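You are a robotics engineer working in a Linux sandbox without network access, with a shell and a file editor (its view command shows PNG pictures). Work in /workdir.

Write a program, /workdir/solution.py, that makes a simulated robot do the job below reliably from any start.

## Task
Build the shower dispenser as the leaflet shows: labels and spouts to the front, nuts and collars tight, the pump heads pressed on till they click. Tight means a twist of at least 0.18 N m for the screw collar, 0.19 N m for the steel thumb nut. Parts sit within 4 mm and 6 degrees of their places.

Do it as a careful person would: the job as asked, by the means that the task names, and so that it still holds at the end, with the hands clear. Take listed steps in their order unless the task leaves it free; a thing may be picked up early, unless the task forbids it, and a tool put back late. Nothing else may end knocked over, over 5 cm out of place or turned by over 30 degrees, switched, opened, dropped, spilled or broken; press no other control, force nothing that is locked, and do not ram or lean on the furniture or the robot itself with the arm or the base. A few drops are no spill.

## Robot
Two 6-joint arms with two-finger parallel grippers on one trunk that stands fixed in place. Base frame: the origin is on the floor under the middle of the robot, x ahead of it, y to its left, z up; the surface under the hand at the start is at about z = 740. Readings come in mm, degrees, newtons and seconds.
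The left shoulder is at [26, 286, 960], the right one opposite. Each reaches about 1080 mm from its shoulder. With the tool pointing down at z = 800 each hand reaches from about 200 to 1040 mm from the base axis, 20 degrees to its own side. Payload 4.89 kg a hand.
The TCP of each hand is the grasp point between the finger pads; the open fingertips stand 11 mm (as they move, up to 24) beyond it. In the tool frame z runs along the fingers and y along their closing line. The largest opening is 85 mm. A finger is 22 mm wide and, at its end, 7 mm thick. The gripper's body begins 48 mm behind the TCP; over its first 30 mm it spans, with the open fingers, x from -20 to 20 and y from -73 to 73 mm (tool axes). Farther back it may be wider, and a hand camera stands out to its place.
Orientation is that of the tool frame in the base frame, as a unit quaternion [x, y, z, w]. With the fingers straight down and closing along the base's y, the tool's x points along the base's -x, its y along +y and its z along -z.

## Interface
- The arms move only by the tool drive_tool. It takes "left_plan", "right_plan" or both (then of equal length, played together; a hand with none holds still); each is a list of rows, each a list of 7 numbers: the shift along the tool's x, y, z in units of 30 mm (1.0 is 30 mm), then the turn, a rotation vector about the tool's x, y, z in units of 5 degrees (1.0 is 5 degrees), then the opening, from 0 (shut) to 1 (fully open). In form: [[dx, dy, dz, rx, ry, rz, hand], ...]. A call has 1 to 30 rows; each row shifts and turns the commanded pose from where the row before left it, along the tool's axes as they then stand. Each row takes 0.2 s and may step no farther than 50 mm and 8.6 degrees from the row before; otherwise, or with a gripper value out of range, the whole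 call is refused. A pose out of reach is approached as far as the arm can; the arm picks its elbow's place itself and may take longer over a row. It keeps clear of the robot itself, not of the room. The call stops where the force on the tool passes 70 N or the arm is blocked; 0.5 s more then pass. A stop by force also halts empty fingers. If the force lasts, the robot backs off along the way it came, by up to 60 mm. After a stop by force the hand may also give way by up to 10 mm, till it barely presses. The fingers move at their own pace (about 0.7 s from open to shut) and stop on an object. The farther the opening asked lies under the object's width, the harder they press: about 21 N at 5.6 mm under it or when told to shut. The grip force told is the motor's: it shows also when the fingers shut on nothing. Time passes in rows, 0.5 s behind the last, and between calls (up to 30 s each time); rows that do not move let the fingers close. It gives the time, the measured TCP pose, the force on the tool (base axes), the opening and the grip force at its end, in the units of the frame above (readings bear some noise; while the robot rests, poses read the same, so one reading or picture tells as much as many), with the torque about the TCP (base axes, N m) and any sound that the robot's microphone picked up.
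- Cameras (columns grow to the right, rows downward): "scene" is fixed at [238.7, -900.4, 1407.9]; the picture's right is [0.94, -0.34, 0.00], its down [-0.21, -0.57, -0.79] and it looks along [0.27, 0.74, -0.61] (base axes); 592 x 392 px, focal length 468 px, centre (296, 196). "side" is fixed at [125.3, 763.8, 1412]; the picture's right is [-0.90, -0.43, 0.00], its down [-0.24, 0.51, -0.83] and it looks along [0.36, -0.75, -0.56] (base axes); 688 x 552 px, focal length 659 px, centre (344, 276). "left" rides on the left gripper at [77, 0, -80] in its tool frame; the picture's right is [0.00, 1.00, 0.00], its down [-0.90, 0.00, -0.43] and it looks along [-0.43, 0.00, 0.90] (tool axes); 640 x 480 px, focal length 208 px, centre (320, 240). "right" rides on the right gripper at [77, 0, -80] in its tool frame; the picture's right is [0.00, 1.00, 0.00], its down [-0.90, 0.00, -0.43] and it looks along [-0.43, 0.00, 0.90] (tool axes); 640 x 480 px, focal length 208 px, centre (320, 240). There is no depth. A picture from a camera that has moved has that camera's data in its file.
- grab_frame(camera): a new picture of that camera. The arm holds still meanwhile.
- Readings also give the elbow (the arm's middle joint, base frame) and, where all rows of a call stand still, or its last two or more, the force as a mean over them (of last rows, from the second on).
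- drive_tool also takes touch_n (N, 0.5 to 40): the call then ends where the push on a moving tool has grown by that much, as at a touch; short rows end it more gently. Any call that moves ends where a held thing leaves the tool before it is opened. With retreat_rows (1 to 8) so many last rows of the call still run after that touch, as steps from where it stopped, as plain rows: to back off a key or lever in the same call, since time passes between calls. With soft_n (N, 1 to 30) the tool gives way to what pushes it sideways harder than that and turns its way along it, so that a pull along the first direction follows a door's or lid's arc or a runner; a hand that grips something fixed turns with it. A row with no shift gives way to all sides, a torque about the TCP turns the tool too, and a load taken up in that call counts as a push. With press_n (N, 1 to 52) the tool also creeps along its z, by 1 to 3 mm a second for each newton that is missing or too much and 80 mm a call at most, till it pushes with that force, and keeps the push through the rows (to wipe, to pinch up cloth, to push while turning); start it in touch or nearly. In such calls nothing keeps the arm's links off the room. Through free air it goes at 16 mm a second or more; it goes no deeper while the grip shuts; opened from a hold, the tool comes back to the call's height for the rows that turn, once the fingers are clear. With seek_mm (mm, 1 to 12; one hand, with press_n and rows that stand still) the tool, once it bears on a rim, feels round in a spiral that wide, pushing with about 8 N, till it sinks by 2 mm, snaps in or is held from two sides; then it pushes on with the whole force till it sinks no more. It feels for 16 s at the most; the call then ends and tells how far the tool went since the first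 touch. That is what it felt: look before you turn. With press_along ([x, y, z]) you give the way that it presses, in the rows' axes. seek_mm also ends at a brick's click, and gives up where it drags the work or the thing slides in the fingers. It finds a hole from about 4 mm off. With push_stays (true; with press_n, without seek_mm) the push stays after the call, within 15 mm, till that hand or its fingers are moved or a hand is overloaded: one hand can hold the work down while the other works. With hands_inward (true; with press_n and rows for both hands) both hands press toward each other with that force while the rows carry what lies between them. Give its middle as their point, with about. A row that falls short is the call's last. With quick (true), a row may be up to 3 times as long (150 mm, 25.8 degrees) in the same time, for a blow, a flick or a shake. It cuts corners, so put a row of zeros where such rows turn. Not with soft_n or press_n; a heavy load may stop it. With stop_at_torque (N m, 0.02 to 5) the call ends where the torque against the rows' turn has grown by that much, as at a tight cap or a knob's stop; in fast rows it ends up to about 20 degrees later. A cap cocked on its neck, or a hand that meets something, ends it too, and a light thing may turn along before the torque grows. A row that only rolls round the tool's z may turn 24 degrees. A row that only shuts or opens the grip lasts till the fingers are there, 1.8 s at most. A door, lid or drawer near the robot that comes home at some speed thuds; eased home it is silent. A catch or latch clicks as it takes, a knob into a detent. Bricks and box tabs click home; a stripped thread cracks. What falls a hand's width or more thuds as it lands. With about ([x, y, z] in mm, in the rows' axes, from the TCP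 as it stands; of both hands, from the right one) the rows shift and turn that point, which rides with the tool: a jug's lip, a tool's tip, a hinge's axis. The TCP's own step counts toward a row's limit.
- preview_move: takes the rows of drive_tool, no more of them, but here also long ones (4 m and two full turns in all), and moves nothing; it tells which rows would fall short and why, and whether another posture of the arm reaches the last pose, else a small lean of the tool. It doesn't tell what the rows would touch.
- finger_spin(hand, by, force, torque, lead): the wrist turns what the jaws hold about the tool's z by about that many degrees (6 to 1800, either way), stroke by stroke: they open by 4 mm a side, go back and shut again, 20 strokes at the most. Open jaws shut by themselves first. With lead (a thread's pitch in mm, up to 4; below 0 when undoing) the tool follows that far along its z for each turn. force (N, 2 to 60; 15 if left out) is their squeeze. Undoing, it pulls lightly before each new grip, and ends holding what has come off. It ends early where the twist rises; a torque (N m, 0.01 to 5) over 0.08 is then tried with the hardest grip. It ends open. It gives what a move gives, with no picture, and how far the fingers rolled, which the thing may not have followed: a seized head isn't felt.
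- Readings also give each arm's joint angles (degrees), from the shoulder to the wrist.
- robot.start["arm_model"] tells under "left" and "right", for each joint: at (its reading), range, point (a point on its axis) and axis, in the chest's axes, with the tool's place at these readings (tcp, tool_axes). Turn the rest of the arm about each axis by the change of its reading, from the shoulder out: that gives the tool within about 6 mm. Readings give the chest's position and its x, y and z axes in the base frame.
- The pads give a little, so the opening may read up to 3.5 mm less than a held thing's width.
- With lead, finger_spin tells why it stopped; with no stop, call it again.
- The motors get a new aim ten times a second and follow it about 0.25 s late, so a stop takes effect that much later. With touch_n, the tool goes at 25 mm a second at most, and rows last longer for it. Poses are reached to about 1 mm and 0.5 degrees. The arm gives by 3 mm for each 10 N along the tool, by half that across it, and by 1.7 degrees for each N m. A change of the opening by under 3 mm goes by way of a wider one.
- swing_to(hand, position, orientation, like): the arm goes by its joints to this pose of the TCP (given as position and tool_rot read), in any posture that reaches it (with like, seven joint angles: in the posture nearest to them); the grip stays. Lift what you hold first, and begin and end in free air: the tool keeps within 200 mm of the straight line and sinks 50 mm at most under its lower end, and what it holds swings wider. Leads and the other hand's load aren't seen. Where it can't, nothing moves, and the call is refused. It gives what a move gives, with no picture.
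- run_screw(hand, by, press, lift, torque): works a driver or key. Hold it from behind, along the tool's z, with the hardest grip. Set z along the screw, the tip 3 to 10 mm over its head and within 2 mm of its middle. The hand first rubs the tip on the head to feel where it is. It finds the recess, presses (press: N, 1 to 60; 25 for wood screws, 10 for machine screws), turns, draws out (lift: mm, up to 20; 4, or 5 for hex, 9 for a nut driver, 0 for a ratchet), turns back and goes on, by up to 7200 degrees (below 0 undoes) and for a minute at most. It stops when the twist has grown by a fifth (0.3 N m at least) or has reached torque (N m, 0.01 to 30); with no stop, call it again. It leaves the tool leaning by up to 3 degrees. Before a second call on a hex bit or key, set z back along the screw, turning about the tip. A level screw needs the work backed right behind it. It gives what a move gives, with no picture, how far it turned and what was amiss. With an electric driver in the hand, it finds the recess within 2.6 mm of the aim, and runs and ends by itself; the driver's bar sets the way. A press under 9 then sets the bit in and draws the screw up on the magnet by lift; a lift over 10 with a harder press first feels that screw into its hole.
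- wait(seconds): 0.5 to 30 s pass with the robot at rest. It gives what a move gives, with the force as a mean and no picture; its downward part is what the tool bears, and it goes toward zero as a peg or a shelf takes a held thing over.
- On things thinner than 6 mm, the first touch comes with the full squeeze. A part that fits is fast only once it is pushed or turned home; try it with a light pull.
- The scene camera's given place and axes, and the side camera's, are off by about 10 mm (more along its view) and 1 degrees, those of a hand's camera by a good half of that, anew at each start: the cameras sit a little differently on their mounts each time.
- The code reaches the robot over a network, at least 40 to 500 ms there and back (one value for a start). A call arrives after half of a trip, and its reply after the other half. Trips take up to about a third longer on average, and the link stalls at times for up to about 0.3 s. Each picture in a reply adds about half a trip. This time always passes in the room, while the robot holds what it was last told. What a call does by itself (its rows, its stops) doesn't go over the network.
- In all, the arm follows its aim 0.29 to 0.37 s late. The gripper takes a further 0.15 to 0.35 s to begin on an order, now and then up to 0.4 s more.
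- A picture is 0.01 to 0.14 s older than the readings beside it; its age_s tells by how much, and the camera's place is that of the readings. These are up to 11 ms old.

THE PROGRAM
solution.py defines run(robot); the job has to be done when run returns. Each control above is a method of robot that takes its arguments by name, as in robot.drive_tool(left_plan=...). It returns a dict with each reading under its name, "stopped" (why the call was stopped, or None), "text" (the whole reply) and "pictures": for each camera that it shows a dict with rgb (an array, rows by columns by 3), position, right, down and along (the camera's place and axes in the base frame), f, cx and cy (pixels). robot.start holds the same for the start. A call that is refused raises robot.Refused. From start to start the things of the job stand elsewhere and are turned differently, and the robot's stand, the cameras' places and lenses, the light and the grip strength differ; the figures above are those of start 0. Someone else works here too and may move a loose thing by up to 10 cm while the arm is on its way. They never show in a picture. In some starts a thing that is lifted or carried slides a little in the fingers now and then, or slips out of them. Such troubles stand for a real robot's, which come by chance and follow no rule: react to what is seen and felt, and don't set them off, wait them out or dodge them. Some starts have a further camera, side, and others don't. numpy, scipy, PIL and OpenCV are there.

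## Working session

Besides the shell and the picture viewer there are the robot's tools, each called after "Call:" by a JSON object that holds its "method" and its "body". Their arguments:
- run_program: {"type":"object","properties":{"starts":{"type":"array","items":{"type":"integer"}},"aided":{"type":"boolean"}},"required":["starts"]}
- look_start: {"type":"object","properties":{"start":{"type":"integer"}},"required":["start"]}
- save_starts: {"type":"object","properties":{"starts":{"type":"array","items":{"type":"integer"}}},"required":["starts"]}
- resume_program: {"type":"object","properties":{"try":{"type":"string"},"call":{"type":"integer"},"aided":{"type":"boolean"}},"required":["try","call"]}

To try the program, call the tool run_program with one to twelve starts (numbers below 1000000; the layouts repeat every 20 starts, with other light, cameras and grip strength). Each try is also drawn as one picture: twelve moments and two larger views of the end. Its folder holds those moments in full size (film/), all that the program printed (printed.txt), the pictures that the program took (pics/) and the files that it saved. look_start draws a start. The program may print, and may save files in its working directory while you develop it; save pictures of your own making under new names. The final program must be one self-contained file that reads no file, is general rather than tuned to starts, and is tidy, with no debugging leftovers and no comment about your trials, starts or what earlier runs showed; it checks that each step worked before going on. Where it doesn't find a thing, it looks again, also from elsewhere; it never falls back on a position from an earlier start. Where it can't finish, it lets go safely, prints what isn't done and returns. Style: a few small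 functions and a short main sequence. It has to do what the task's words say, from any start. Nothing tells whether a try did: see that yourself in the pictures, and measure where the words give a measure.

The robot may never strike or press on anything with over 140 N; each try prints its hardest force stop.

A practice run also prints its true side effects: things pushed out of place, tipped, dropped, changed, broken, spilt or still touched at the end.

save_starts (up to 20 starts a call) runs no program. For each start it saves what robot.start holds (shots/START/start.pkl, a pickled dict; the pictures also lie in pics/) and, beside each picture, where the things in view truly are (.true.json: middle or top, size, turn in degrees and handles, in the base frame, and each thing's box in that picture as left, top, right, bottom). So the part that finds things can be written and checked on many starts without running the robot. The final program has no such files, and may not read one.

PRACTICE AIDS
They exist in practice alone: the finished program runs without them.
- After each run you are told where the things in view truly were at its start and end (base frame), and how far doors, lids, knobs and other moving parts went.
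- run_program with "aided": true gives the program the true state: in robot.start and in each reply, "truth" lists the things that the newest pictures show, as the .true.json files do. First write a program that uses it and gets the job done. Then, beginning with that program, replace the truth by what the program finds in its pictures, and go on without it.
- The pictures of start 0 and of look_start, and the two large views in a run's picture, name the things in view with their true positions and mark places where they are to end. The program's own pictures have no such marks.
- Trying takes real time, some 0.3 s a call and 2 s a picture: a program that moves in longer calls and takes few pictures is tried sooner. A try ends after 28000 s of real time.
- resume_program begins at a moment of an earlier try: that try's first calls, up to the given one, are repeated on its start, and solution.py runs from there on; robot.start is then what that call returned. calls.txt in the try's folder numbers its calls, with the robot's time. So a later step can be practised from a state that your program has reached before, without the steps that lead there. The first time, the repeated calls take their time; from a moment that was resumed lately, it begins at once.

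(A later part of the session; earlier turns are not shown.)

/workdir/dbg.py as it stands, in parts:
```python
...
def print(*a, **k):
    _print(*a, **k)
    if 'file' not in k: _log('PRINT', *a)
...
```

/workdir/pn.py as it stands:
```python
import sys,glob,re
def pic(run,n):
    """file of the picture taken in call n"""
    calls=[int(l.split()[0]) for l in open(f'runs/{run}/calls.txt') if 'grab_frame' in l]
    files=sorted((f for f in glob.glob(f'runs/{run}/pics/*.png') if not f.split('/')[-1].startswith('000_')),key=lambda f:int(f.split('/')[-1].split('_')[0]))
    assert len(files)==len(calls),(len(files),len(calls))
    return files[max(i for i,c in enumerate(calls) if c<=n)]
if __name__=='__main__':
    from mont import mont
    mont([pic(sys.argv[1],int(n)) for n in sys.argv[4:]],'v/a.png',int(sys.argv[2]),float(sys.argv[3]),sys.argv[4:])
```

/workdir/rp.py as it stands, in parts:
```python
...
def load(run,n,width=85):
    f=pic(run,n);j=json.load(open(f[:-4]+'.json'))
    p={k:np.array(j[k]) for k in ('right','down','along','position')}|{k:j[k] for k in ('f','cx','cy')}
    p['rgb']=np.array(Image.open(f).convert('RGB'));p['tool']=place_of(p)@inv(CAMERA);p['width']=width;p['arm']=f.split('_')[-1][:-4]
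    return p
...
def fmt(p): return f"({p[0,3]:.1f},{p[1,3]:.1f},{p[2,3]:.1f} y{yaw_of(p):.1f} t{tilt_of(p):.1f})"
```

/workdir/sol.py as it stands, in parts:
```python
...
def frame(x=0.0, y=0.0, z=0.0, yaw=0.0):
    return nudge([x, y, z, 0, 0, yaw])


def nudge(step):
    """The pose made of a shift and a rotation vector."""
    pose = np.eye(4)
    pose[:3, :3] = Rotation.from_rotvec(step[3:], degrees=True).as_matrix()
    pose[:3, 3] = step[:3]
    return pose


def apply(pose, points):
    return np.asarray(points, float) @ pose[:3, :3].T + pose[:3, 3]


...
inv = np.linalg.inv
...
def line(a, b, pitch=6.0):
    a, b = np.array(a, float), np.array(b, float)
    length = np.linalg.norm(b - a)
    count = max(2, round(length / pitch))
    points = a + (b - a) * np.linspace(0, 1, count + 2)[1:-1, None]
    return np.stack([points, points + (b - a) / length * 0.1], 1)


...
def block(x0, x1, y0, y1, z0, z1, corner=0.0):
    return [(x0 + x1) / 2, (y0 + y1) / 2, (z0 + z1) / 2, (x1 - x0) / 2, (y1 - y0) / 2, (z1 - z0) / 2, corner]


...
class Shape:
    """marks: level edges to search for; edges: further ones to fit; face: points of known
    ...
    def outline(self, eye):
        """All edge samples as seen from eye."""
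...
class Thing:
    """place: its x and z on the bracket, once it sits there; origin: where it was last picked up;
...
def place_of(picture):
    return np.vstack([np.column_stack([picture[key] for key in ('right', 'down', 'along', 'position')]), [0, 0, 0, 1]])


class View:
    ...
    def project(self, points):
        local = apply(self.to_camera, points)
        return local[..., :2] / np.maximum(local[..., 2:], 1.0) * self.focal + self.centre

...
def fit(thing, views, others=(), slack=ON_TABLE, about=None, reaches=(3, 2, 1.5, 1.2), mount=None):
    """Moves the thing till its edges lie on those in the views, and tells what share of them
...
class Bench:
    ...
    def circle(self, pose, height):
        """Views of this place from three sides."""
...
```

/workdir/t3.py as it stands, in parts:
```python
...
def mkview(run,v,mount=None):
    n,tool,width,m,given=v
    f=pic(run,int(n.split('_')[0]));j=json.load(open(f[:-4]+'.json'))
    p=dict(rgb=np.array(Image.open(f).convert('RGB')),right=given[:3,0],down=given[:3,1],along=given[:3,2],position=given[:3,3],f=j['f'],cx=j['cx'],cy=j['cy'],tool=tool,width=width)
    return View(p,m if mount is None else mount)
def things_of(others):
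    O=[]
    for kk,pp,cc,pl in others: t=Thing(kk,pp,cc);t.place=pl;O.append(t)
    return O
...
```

View /workdir/start0/pics/000_side.png

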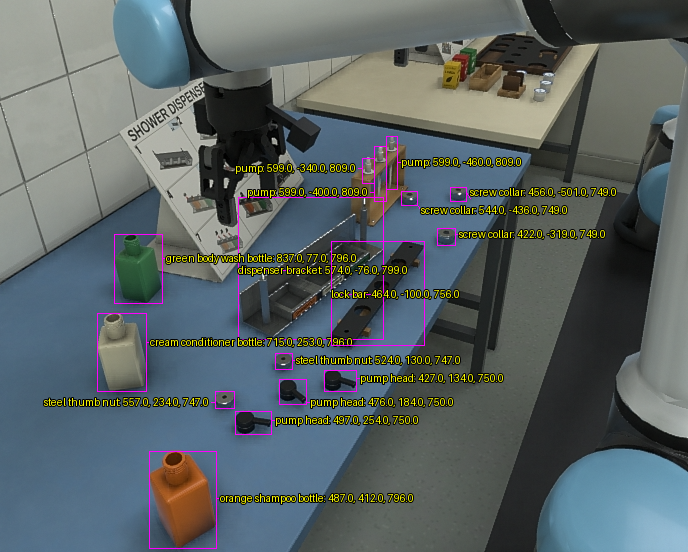

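```bash
cd /workdir; export OMP_NUM_THREADS=1 OPENBLAS_NUM_THREADS=1; cat > t20.py <<'E'
from t3 import *
from rp import fmt
run='037_start415'
S=pickle.load(open(f'runs/{run}/snaps.pkl','rb'))
V=[];
for s in S:
    if 'identify' in s[7] and 440<s[0]<480: V+=[mkview(run,v) for v in s[8]];O=things_of(s[6]);print(s[0],[v[0] for v in s[8]])
L=[o for o in O if o.kind=='leaflet'][0];p0=L.pose;print(fmt(p0))
def draw(L,name):
    ims=[]
    for v in V:
        im=np.clip(v.image**2/100*1.0,0,255).astype(np.uint8).copy()
        for p in v.project(apply(L.pose,L.shape.outline(np.zeros(3))[:,0])): cv2.circle(im,tuple(int(x) for x in p),1,(255,0,0),-1)
        ims.append(im)
    Image.fromarray(np.vstack([np.hstack(ims[:3]),np.hstack(ims[3:6])])).save(name)
draw(L,'v/a.png')
for z in (0,5,10,15):
    L.pose=p0@frame(0,z*.7,z)
    q=fit(L,V,[o for o in O if o is not L],slack=(10,10,10,5,1,5),reaches=(8,6,4,2,1.2));d=inv(p0)@L.pose
    print(z,round(q,2),d[:3,3].round(1),Rotation.from_matrix(d[:3,:3]).as_rotvec(degrees=True).round(1))
E
python t20.py
```

```text
450 ['446_right', '448_right', '450_right']
457 ['453_right', '455_right', '457_right']
465 ['461_right', '463_right', '465_right']
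472 ['468_right', '470_right', '472_right']
478 ['474_right', '476_right', '478_right']
(756.8,-87.8,740.0 y-74.3 t0.0)
0 0.26 [-7.5 13.1  0.9] [ 0.6 -1.6 -2.8]
5 0.36 [-11.1  16.7  -0.6] [ 3.4 -1.8 -4. ]
10 0.87 [-13.9  20.9   5.6] [ 4.1 -0.1 -5.4]
15 0.87 [-13.9  20.9   5.6] [ 4.1 -0.1 -5.4]
```

View /workdir/v/a.png

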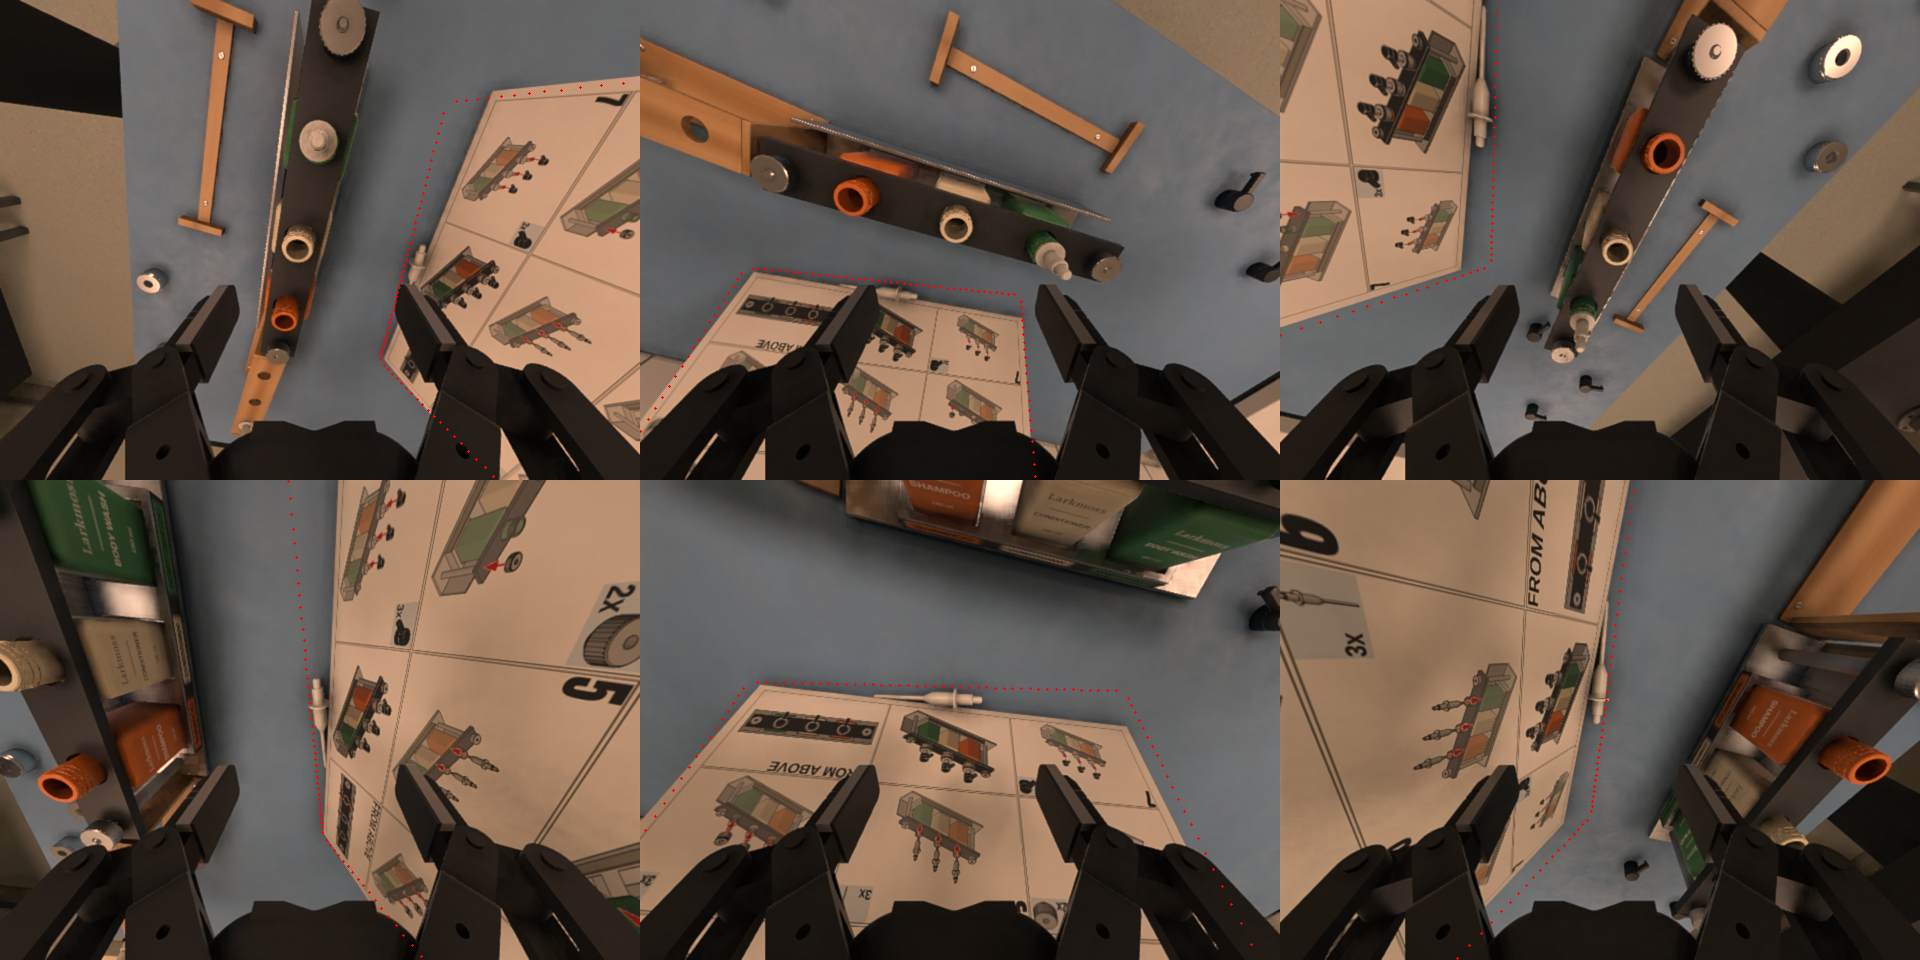

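```bash
cd /workdir; export OMP_NUM_THREADS=1 OPENBLAS_NUM_THREADS=1; cat > t20.py <<'E'
from t3 import *
from rp import fmt
import os
for r in range(410,420):
    run=f'037_start{r}'
    S=pickle.load(open(f'runs/{run}/snaps.pkl','rb'))
    s=[s for s in S if s[1]=='leaflet'][-1];p0=s[4]
    VV={v[0]:v for s in S if s[0]<=[s for s in S if s[1]=='leaflet'][-1][0] for v in s[8]}
    V=[mkview(run,v) for v in VV.values()]
    L=Thing('leaflet',p0,'paper');res=[]
    for z in (0,5,10):
      for a in (0,4):
        L.pose=p0@nudge([0,z*.7,z,a,0,0])
        q=fit(L,V,[],slack=(10,10,10,5,1,5),reaches=(6,4,2,1.2));d=inv(p0)@L.pose
        res.append((round(q,2),d[:3,3].round(1).tolist(),Rotation.from_matrix(d[:3,:3]).as_rotvec(degrees=True).round(1).tolist()))
    print(r,fmt(p0),'q',round(s[5],2),len(V),max(res),flush=True)
E
python t20.py
```

```text
410 (795.0,31.3,740.0 y-84.2 t0.0) q 0.61 8 (np.float64(0.9), [4.3, -1.2, 4.1], [4.6, -0.4, -0.2])
411 (938.3,24.1,740.0 y-102.9 t0.0) q 0.63 8 (np.float64(0.89), [2.6, -3.6, 4.9], [4.8, 0.4, 0.4])
412 (848.6,-70.5,740.0 y-94.2 t0.0) q 0.55 8 (np.float64(0.87), [0.3, -2.6, 5.7], [4.9, -0.3, -0.2])
413 (733.2,-121.5,740.0 y-107.6 t0.0) q 0.46 8 (np.float64(0.85), [-1.9, -0.9, 5.8], [4.8, -0.2, -0.3])
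414 (748.7,139.6,740.0 y-99.9 t0.0) q 0.53 8 (np.float64(0.9), [2.7, -0.7, 5.3], [4.9, -0.3, -0.1])
415 (756.8,-87.8,740.0 y-74.3 t0.0) q 0.49 8 (np.float64(0.88), [0.1, -1.2, 6.2], [4.7, 0.1, 0.0])
416 (849.2,107.8,740.0 y-105.1 t0.0) q 0.6 8 (np.float64(0.91), [-3.7, -2.7, 5.8], [4.6, -0.2, -0.0])
417 (763.9,73.3,740.0 y-82.1 t0.0) q 0.58 8 (np.float64(0.87), [-3.3, -0.9, 5.1], [4.7, -0.4, -0.2])
418 (723.2,-36.4,740.0 y-91.0 t0.0) q 0.48 8 (np.float64(0.83), [-5.9, -0.3, 4.8], [4.9, 0.2, 0.1])
419 (833.3,41.5,740.0 y-95.6 t0.0) q 0.63 8 (np.float64(0.93), [6.5, -2.5, 5.5], [4.9, -0.2, -0.1])
```

```bash
cd /workdir; ls runs/037_start415 runs/037_start415/film; ls runs | tail -24; sed -n 1,60p runs/037_start415/log.txt | cut -c1-260; cat tp5.py | head -60
```

```text
runs/037_start415:
calls.txt
film
film.png
log.txt
pics
printed.txt
snaps.pkl
solution.py

runs/037_start415/film:
00_0s.png
01_55s.png
02_159s.png
03_277s.png
04_425s.png
05_946s.png
06_1170s.png
07_1629s.png
08_2028s.png
09_2524s.png
10_3477s.png
11_3717s.png
035_start228
035_start229
035_start236
035_start255
036_start300
036_start301
036_start302
036_start303
036_start304
036_start305
036_start306
036_start307
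036_start308
036_start309
037_start410
037_start411
037_start412
037_start413
037_start414
037_start415
037_start416
037_start417
037_start418
037_start419
[36 #23] calibrate right [1.6, -0.76, 2.88, 1.07, 0.02, 0.13] (463.8,0.3,752.0 y-90.1 t0.0)
[80 #48] calibrate left [7.8, 0.63, -8.07, -0.7, -0.21, -0.58] (463.8,-0.1,752.0 y-90.0 t0.0)
[80 #48] take_stock bar(463.8,-0.1,752.0 y-90.0 t0.0) rest(463.8,-0.1,740.0 y-90.0 t0.0) leaflet(756.8,-87.8,740.0 y-74.3 t0.0) rack(597.5,-299.8,740.0 y-89.9 t0.0) bracket(588.6,-42.8,740.0 y96.3 t0.0) bottle(628.4,443.5,740.0 y-65.9 t0.0) bottle(838.5,219.6,
[80 #48] make_room 
[107 #53] spot_assembly r8 True sc 0.83 q 0.82 (588.0,-42.8,740.0 y96.2 t0.0) err[-1.0, -0.0, -0.2] Tyaw 96.0 Ttilt 0
[107 #53] install ==== bottle orange (628.4,443.5,740.0 y-65.9 t0.0) -> (-78.0, 8) (596.5,-120.4,748.0 y96.2 t0.0)
[119 #58] spot_assembly r8 True sc 0.78 q 0.83 (588.5,-42.8,740.0 y96.2 t0.0) err[-0.5, 0.0, -0.2] Tyaw 96.0 Ttilt 0
[124 #62] spot bottle r12 True sc 0.62 q 0.77 (628.5,443.3,740.0 y-64.2 t0.0) err[-0.5, 0.3, 0.2] Tyaw -154.0 Ttilt 0
[124 #62] spot bottle r12 True sc 0.6 q 0.56 (544.7,476.9,740.0 y-89.7 t0.0) err[-0.3, 0.9, 0.2] Tyaw -179.0 Ttilt 0
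[124 #62] spot nut r12 True sc 0.63 q 0.77 (571.1,376.5,740.0 y-87.8 t0.0) err[0.1, 0.5, 0.0] Tyaw -106.0 Ttilt 0
[124 #62] spot head r12 True sc 0.56 q 0.92 (513.3,420.4,740.0 y-93.2 t0.0) err[-1.4, 0.0, -0.4] Tyaw -93.0 Ttilt 0
[126 #64] spot bottle r12 True sc 0.54 q 0.68 (628.1,442.6,740.0 y-62.5 t0.0) err[-0.9, -0.4, 0.2] Tyaw -154.0 Ttilt 0
[126 #64] print_on 0 0.0018937821477215033
[129 #66] spot bottle r12 True sc 0.56 q 0.75 (628.9,442.8,740.0 y-64.0 t0.0) err[-0.1, -0.2, 0.2] Tyaw -154.0 Ttilt 0
[129 #66] print_on 270 0.18767399917071398
[129 #66] grasp left (0.0,0.0,84.6 y180.0 t180.0) w50 hand (628.9,442.8,824.6 y26.0 t180.0) twist 10
[133 #68] spot bottle r12 True sc 0.55 q 0.77 (628.1,442.5,740.0 y-152.6 t0.0) err[-0.9, -0.5, 0.2] Tyaw -154.0 Ttilt 0
[137 #70]     l  {'touch_n': 8} [627.7, 442.3, 825.8] F [0.8, -0.7, -0.2] w 72.5 
[143 #75]     l  {'touch_n': 20} [627.6, 441.8, 833.7] F [-0.2, -0.1, 0.1] w 50.0 
[151 #80] regard bottle slid 1.5 sc 0 q 0.64 w 50.0 in hand [-0.8, 0.3, 0.3] lean x-0.2 y-0.0 turn -178.5 (596.7,-118.6,797.6 y93.7 t0.0) err[0.5, 0.4, -0.1] Tyaw 95.0 Ttilt 0
[155 #85] regard bottle slid 0.1 sc 0 q 0.52 w 50.0 in hand [-0.8, 0.3, 0.4] lean x-0.2 y-0.0 turn -178.6 (596.8,-120.9,772.8 y96.4 t0.0) err[-0.1, 0.4, 0.1] Tyaw 97.0 Ttilt 0
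[157 #86]     l  {'touch_n': 5} [597.1, -120.0, 843.8] F [-0.3, -0.6, -1.3] w 50.0 
[158 #87]     l  {'touch_n': 5} [597.6, -120.1, 833.0] F [0.0, 0.7, 0.4] w 50.0 stopped in row 4 (left hand): TOUCH
[158 #87] offer bottle rests 0.0 off 1.0
[164 #91] spot_assembly r8 True sc 0.73 q 0.67 (588.7,-43.2,740.0 y96.3 t0.0) err[-0.3, -0.4, -0.2] Tyaw 96.0 Ttilt 0
[164 #91] spot bottle r6 True sc 0.55 q 0.53 (597.4,-120.7,748.0 y93.5 t0.0) err[-0.6, 0.3, 0.2] Tyaw 97.0 Ttilt 0
[164 #91] confirm bottle True sc 0.55 q 0.53 err[-0.6, 0.3, 0.2] Tyaw 97.0 Ttilt 0 yaw 93.5
[164 #91] install ==== bottle cream (838.5,219.6,740.0 y-62.4 t0.0) -> (0.0, 8) (588.7,-43.2,748.0 y96.3 t0.0)
[166 #93] spot_assembly r8 True sc 0.78 q 0.75 (588.4,-43.4,740.0 y96.2 t0.0) err[-0.5, -0.6, -0.2] Tyaw 96.0 Ttilt 0
[171 #97] spot bottle r12 True sc 0.69 q 0.73 (838.4,219.7,740.0 y-62.9 t0.0) err[0.4, -0.3, 0.2] Tyaw 27.0 Ttilt 0
[173 #99] spot bottle r12 True sc 0.61 q 0.66 (838.8,219.8,740.0 y-61.5 t0.0) err[0.8, -0.2, 0.2] Tyaw 27.0 Ttilt 0
[173 #99] print_on 270 0.002885135661616161
[176 #101] spot bottle r12 True sc 0.5 q 0.72 (838.3,219.7,740.0 y-63.2 t0.0) err[0.3, -0.3, 0.2] Tyaw 27.0 Ttilt 0
[176 #101] print_on 180 0.0033496294165817515
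[176 #101] relay 
[176 #101] grasp left (-2.0,0.0,68.3 y0.0 t162.0) w50 hand (837.4,221.5,808.3 y-63.2 t162.0) twist -62
[181 #103] spot bottle r12 True sc 0.58 q 0.62 (838.5,219.9,740.0 y-62.7 t0.0) err[0.5, -0.1, 0.2] Tyaw 27.0 Ttilt 0
[186 #105]     l  {'touch_n': 8} [836.5, 221.3, 809.9] F [-0.3, -0.2, 1.0] w 62.3 
[190 #109]     l  {'touch_n': 20} [837.9, 221.5, 818.1] F [0.1, -0.4, -1.1] w 50.0 
[192 #110] set_down (673.8,180.0,740.0 y-15.0 t0.0) hand (671.8,181.2,807.7 y-14.8 t162.1) twist -6
[194 #112] DROP bottle (728.3,193.0,788.6 y-31.0 t0.5)
[194 #112] PRINT Trouble: the bottle was let fall.
[194 #112] recover 
[198 #114] find bottle
[208 #120] identify bottle 150 q 0.62 (791.0,183.2,740.4 y102.2 t0.3)  err[-0.3, 0.2, 0.6] Tyaw 11.0 Ttilt 0
[239 #127] identify bottle 30 q 0.68 (790.5,183.0,740.1 y10.6 t0.2)  err[-0.5, 0.2, 0.4] Tyaw 11.0 Ttilt 0
[253 #131] spot_assembly r8 True sc 0.78 q 0.75 (588.6,-43.3,740.0 y96.2 t0.0) err[-0.3, -0.5, -0.2] Tyaw 96.0 Ttilt 0
[257 #134] spot bottle r12 True sc 0.7 q 0.73 (790.6,183.5,740.0 y10.9 t0.0) err[-0.4, 0.5, 0.2] Tyaw 11.0 Ttilt 0
[260 #137] spot bottle r12 True sc 0.58 q 0.64 (790.0,183.6,740.0 y10.7 t0.0) err[-1.0, 0.6, 0.2] Tyaw 11.0 Ttilt 0
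[260 #137] print_on 270 0.001894593337948896
[263 #139] spot bottle r12 True sc 0.63 q 0.68 (790.7,183.5,740.0 y11.6 t0.0) err[-0.3, 0.5, 0.2] Tyaw 11.0 Ttilt 0
[263 #139] print_on 180 0.003356467631890417
[263 #139] relay 
[263 #139] grasp left (0.0,2.0,68.3 y-90.0 t162.0) w50 hand (790.3,185.5,808.3 y-78.4 t162.0) twist -76
[267 #141] spot bottle r12 True sc 0.58 q 0.69 (790.3,183.2,740.0 y11.2 t0.0) err[-0.7, 0.2, 0.2] Tyaw 11.0 Ttilt 0
[272 #143]     l  {'touch_n': 8} [790.5, 186.9, 808.2] F [0.0, -0.5, -0.5] w 62.0 
[277 #147]     l  {'touch_n': 20} [790.0, 183.6, 819.5] F [0.6, -0.3, -0.6] w 50.0 
[278 #148] set_down (703.8,-150.0,740.0 y45.0 t0.0) hand (701.8,-149.0,809.6 y-44.1 t162.1) twist -12
[287 #153] regard bottle slid 0.1 sc 0 q 0.66 w 50.0 in hand [-6.7, 0.6, -13.4] lean x-17.6 y-0.1 turn -89.1 (703.8,-149.7,790.2 y45.2 t0.2) err[0.8, 0.3, -0.6] Tyaw 46.0 Ttilt 0
[293 #160] regard bottle slid 5.3 sc 0 q 0.74 w 50.0 in hand [-3.7, 1.2, -17.6] lean x-16.1 y0.4 turn -90.8 (702.8,-149.2,767.3 y47.0 t1.6) err[-0.8, 2.2, 2.5] Tyaw 46.0 Ttilt 0
import sys,time,pickle
from sol import *
class R: start=pickle.load(open('shots/0/start.pkl','rb'))
def d(arm,hand): return f"{arm.name[0]} tilt{180-tilt_of(hand):.0f} cam{hand[2,0]:+.1f} cl{hand[2,1]:+.1f} tw{arm.twist(hand):.0f} sp{arm.spare(hand):.0f}"
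def scene(run,N):
  for n,k,c,p0,p,q,others,opt,views,truth in pickle.load(open(f'runs/{run}/snaps.pkl','rb')):
    if n==N and k in HANDLING:
        b=Bench(R);b.things=[]
        for kk,pp,cc,pl in others: t=Thing(kk,pp,cc);t.place=pl;b.things.append(t)
        part=Thing(k,p,c);b.things.append(part);b.bracket=b.all('bracket')[0];return b,part
if __name__=='__main__':
    b,part=scene(sys.argv[1],int(sys.argv[2]));p=part.pose;print(p.round(2))
    H=holds(part,p);print(len(H))
    for r,arm,h in takes(b,part,p)[:30]: print(round(r,1),h.width,h.pose[:3,3].round(),h.pose[:3,2].round(1),h.pose[:3,1].round(1),d(arm,p@h.pose))
```

```bash
cd /workdir; export OMP_NUM_THREADS=1 OPENBLAS_NUM_THREADS=1; python - <<'E'
from PIL import Image
import glob
f=sorted(glob.glob('runs/037_start415/film/*.png'))
ims=[Image.open(x).convert('RGB') for x in (f[0],f[3],f[4],f[5])];print(ims[0].size)
w,h=ims[0].size
o=Image.new('RGB',(2*w,2*h))
for i,m in enumerate(ims): o.paste(m,(i%2*w,i//2*h))
o.save('v/a.png')
E
cat > t21.py <<'E'
from t3 import *
from rp import fmt
run='037_start415'
S=pickle.load(open(f'runs/{run}/snaps.pkl','rb'))
L=Thing('leaflet',[s for s in S if s[1]=='leaflet'][-1][4],'paper');p0=L.pose
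A=p0@nudge([0.1,-1.2,6.2,4.7,0.1,0]);B=p0@nudge([-13.9,20.9,5.6,4.1,-0.1,-5.4])
VV={v[0]:v for s in S if 48<s[0]<450 for v in s[8]}
for n,v in VV.items():
    V=mkview(run,v);q=[]
    for P in (A,B):
        L.pose=P;q.append(round(fit(L,[V],[],slack=(1,1,0,0,0,.3),reaches=(2,1.2)),2))
    if max(q)>0.4: print(n,q,end='; ')
E
python t21.py
```

```text
(640, 400)
053_right [np.float64(0.86), np.float64(0.22)]; 058_left [np.float64(0.88), np.float64(0.2)]; 062_left [np.float64(1.0), np.float64(0.12)]; 080_left [np.float64(1.0), np.float64(0.21)]; 085_left [np.float64(1.0), np.float64(0.19)]; 091_left [np.float64(0.89), np.float64(0.17)]; 093_left [np.float64(0.88), np.float64(0.29)]; 097_left [np.float64(0.94), np.float64(0.31)]; 101_left [np.float64(0.85), np.float64(0.19)]; 103_left [np.float64(0.88), np.float64(0.03)]; 116_left [np.float64(0.86), np.float64(0.18)]; 118_left [np.float64(0.94), np.float64(0.1)]; 120_left [np.float64(0.97), np.float64(0.14)]; 122_left [np.float64(0.74), np.float64(0.27)]; 124_left [np.float64(0.9), np.float64(0.16)]; 127_left [np.float64(0.05), np.float64(0.97)]; 131_left [np.float64(0.07), np.float64(1.0)]; 134_left [np.float64(0.1), np.float64(0.86)]; 137_left [np.float64(0.0), np.float64(0.96)]; 139_left [np.float64(0.02), np.float64(0.76)]; 141_left [np.float64(0.21), np.float64(0.78)]; 153_left [np.float64(0.02), np.float64(0.61)]; 160_left [np.float64(0.02), np.float64(0.56)]; 163_left [np.float64(0.02), np.float64(0.62)]; 172_right [np.float64(0.07), np.float64(0.91)]; 175_right [np.float64(0.06), np.float64(0.91)]; 177_right [np.float64(0.15), np.float64(0.92)]; 179_right [np.float64(0.0), np.float64(0.88)]; 181_right [np.float64(0.11), np.float64(1.0)]; 187_right [np.float64(0.15), np.float64(0.48)]; 193_right [np.float64(0.0), np.float64(1.0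)]; 201_right [np.float64(0.0), np.float64(1.0)]; 207_right [np.float64(0.08), np.float64(0.88)]; 212_left [np.float64(0.05), np.float64(1.0)]; 218_left [np.float64(0.05), np.float64(0.94)]; 222_left [np.float64(0.0), np.float64(1.0)]; 234_left [np.float64(0.03), np.float64(0.94)]; 237_left [np.float64(0.0), np.float64(0.89)]; 244_left [np.float64(0.13), np.float64(1.0)]; 246_left [np.float64(0.07), np.float64(1.0)]; 249_left [np.float64(0.13), np.float64(1.0)]; 251_left [np.float64(0.0), np.float64(0.81)]; 262_left [np.float64(0.0), np.float64(1.0)]; 264_left [np.float64(0.0), np.float64(1.0)]; 271_left [np.float64(0.09), np.float64(0.98)]; 274_left [np.float64(0.03), np.float64(0.97)]; 290_left [np.float64(0.03), np.float64(0.94)]; 292_left [np.float64(0.05), np.float64(1.0)]; 294_left [np.float64(0.11), np.float64(0.57)]; 296_left [np.float64(0.0), np.float64(1.0)]; 298_left [np.float64(0.0), np.float64(1.0)]; 300_left [np.float64(0.16), np.float64(1.0)]; 302_left [np.float64(0.0), np.float64(1.0)]; 322_right [np.float64(0.0), np.float64(0.78)]; 350_right [np.float64(0.12), np.float64(1.0)]; 353_right [np.float64(0.03), np.float64(1.0)]; 355_right [np.float64(0.08), np.float64(1.0)]; 366_right [np.float64(0.08), np.float64(1.0)]; 390_right [np.float64(0.2), np.float64(1.0)]; 393_right [np.float64(0.06), np.float64(0.8)]; 395_right [np.float64(0.05), np.float64(0.8)]; 401_right [np.float64(0.23), np.float64(0.9)]; 407_right [np.float64(0.1), np.float64(0.93)]; 409_right [np.float64(0.13), np.float64(0.93)]; 415_right [np.float64(0.13), np.float64(0.9)]; 422_right [np.float64(0.22), np.float64(0.95)]; 430_right [np.float64(0.16), np.float64(0.82)]; 433_right [np.float64(0.07), np.float64(0.81)]; 435_right [np.float64(0.02), np.float64(0.84)]; 440_right [np.float64(0.17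), np.float64(1.0)]; 
```

View /workdir/v/a.png

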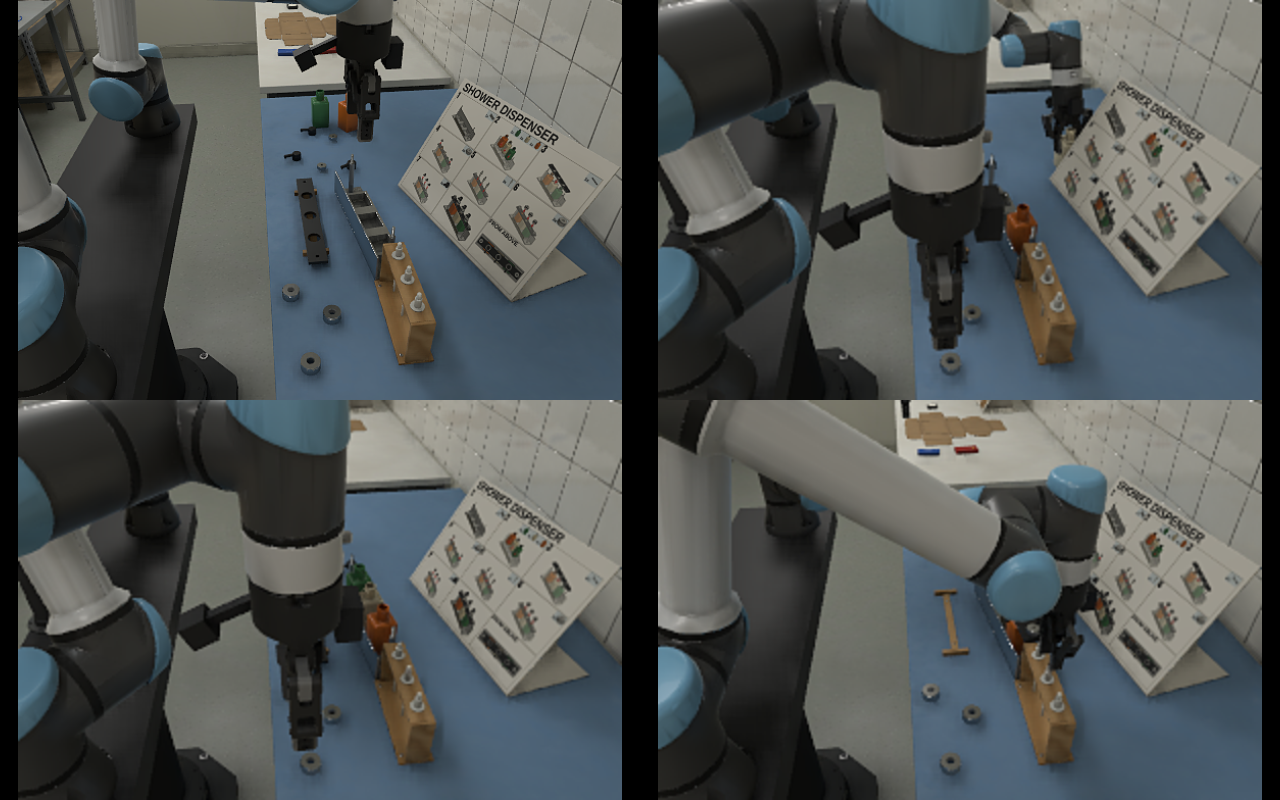

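```bash
cd /workdir; export OMP_NUM_THREADS=1 OPENBLAS_NUM_THREADS=1; cat > t20.py <<'E'
from t3 import *
from rp import fmt
def board(w,L,z0=5.5,a=30):
    top=(L*np.sin(np.radians(a)),z0+L*np.cos(np.radians(a)))
    return Shape([line((-w,0,z0),(w,0,z0),10)],[block(-1,1,100,101,0,1)],edges=[*(line((x,0,z0),(x,*top),10) for x in(-w,w)),line((-w,*top),(w,*top),10)],period=360)
for r in (410,413,415,418):
    run=f'037_start{r}'
    S=pickle.load(open(f'runs/{run}/snaps.pkl','rb'))
    s=[s for s in S if s[1]=='leaflet'][-1];p0=s[4]
    VV={v[0]:v for s in S if s[0]<=60 for v in s[8]}
    V=[mkview(run,v) for v in VV.values()]
    res=[]
    for w in (210,212,214):
      for Ln in range(284,322,4):
        L=Thing('leaflet',p0,'paper',board(w,Ln))
        q=fit(L,V,[],slack=(10,10,3,2,0,5),reaches=(6,4,2,1.2));d=inv(p0)@L.pose
        res.append((round(float(q),2),w,Ln,d[:3,3].round(1).tolist(),Rotation.from_matrix(d[:3,:3]).as_rotvec(degrees=True).round(1).tolist()))
    print(r,sorted(res)[::-1][:3],flush=True)
E
python t20.py &
cat > t22.py <<'E'
import glob,cv2,numpy as np,sys
from PIL import Image
runs=sorted(glob.glob('runs/036*')+glob.glob('runs/035*'))
ims=[]
for r in runs:
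    f=sorted(glob.glob(r+'/film/*.png'));a,b=(np.array(Image.open(x).convert('L')) for x in (f[0],f[-1]))
    im=np.dstack([a,b,b])[::1,::1].copy();cv2.putText(im,r[5:],(20,20),0,.7,(255,255,0),2);ims.append(cv2.resize(im,(480,300),interpolation=cv2.INTER_AREA))
while len(ims)%4: ims.append(0*ims[0])
Image.fromarray(np.vstack([np.hstack(ims[i:i+4]) for i in range(0,len(ims),4)])).save('v/a.png')
E
python t22.py; wait
```

```text
410 [(0.97, 210, 320, [5.0, -1.7, 0.1], [0.0, -0.0, -0.0]), (0.97, 210, 316, [5.1, -1.7, 0.2], [0.0, -0.0, -0.0]), (0.97, 210, 312, [5.1, -1.7, 0.2], [0.0, -0.0, -0.0])]
413 [(0.96, 210, 320, [-0.3, -1.1, 0.8], [-0.0, -0.0, -0.3]), (0.96, 210, 316, [-0.3, -1.1, 0.7], [-0.0, 0.0, -0.3]), (0.96, 210, 312, [-0.4, -1.1, 0.7], [-0.0, 0.0, -0.3])]
415 [(0.96, 210, 320, [-1.6, -1.4, 1.0], [0.0, -0.0, -0.1]), (0.96, 210, 316, [-1.6, -1.4, 1.0], [0.0, 0.0, -0.1]), (0.96, 210, 300, [-1.6, -1.4, 0.9], [0.0, -0.0, -0.1])]
418 [(0.95, 210, 320, [-7.3, -0.8, 0.3], [0.0, -0.0, -0.1]), (0.93, 210, 316, [-7.3, -0.8, 0.4], [0.0, -0.0, -0.1]), (0.92, 210, 312, [-7.3, -0.8, 0.4], [0.0, -0.0, -0.1])]
```

View /workdir/v/a.png

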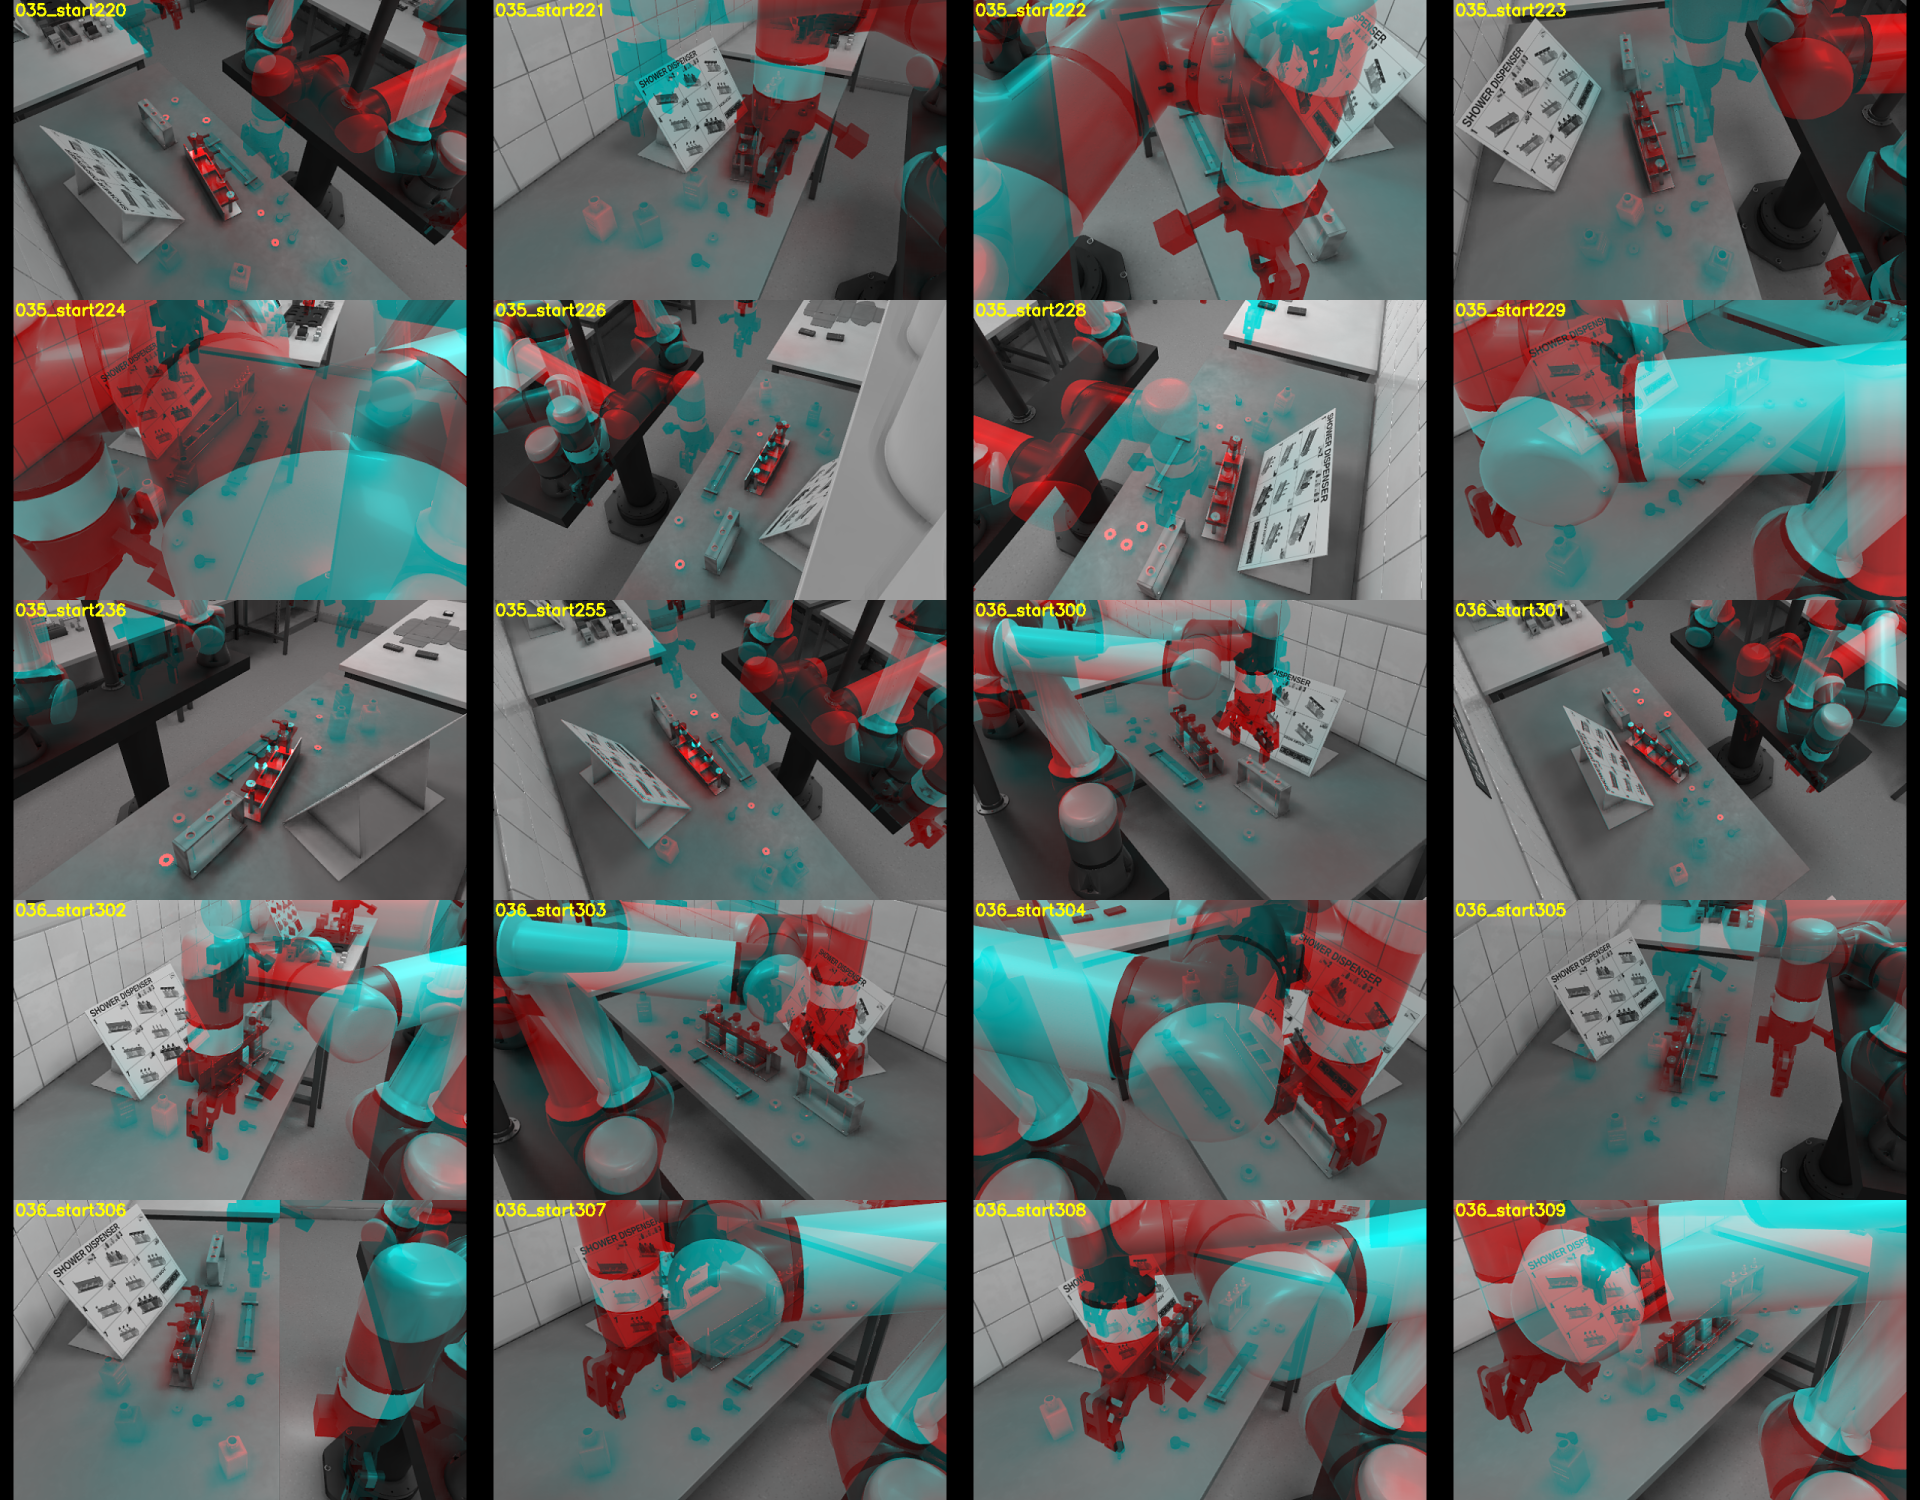

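```bash
cd /workdir; export OMP_NUM_THREADS=1 OPENBLAS_NUM_THREADS=1; cat > t23.py <<'E'
from t3 import *
import re
ims=[]
for r in (410,411,413,415,418,419):
    S=pickle.load(open(f'runs/037_start{r}/snaps.pkl','rb'))
    p0=[s for s in S if s[1]=='leaflet'][-1][4]
    st=pickle.load(open(f'shots/{r%20}/start.pkl','rb'))
    for cam in ('scene','side'):
        if cam not in st['pictures']: continue
        P=st['pictures'][cam];T=inv(place_of(P));im=cv2.resize(P['rgb'],None,fx=2,fy=2,interpolation=cv2.INTER_CUBIC)
        pr=lambda X:(lambda l:(l[:,:2]/l[:,2:]*P['f']+[P['cx'],P['cy']])*2)(apply(T@p0,X))
        allp=[]
        for L,c in ((0,(255,0,0)),(300,(255,0,0)),(330,(0,255,0)),(360,(0,0,255))):
            a,b=pr([[x,-1.3+L*.5,5.8+L*.866] for x in(-210,210)]).astype(int);cv2.line(im,tuple(map(int,a)),tuple(map(int,b)),c,1);allp+=[a,b]
        c=np.mean(allp,0).astype(int);im=np.pad(im,((300,300),(300,300),(0,0)))
        ims.append(im[c[1]+60:c[1]+540,c[0]+60:c[0]+540])
ims=[i for i in ims if i.shape==(480,480,3)][:8]
while len(ims)%4: ims.append(0*ims[0])
Image.fromarray(np.vstack([np.hstack(ims[i:i+4]) for i in range(0,len(ims),4)])).save('v/a.png')
E
python t23.py
```

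```text
(no output)
```

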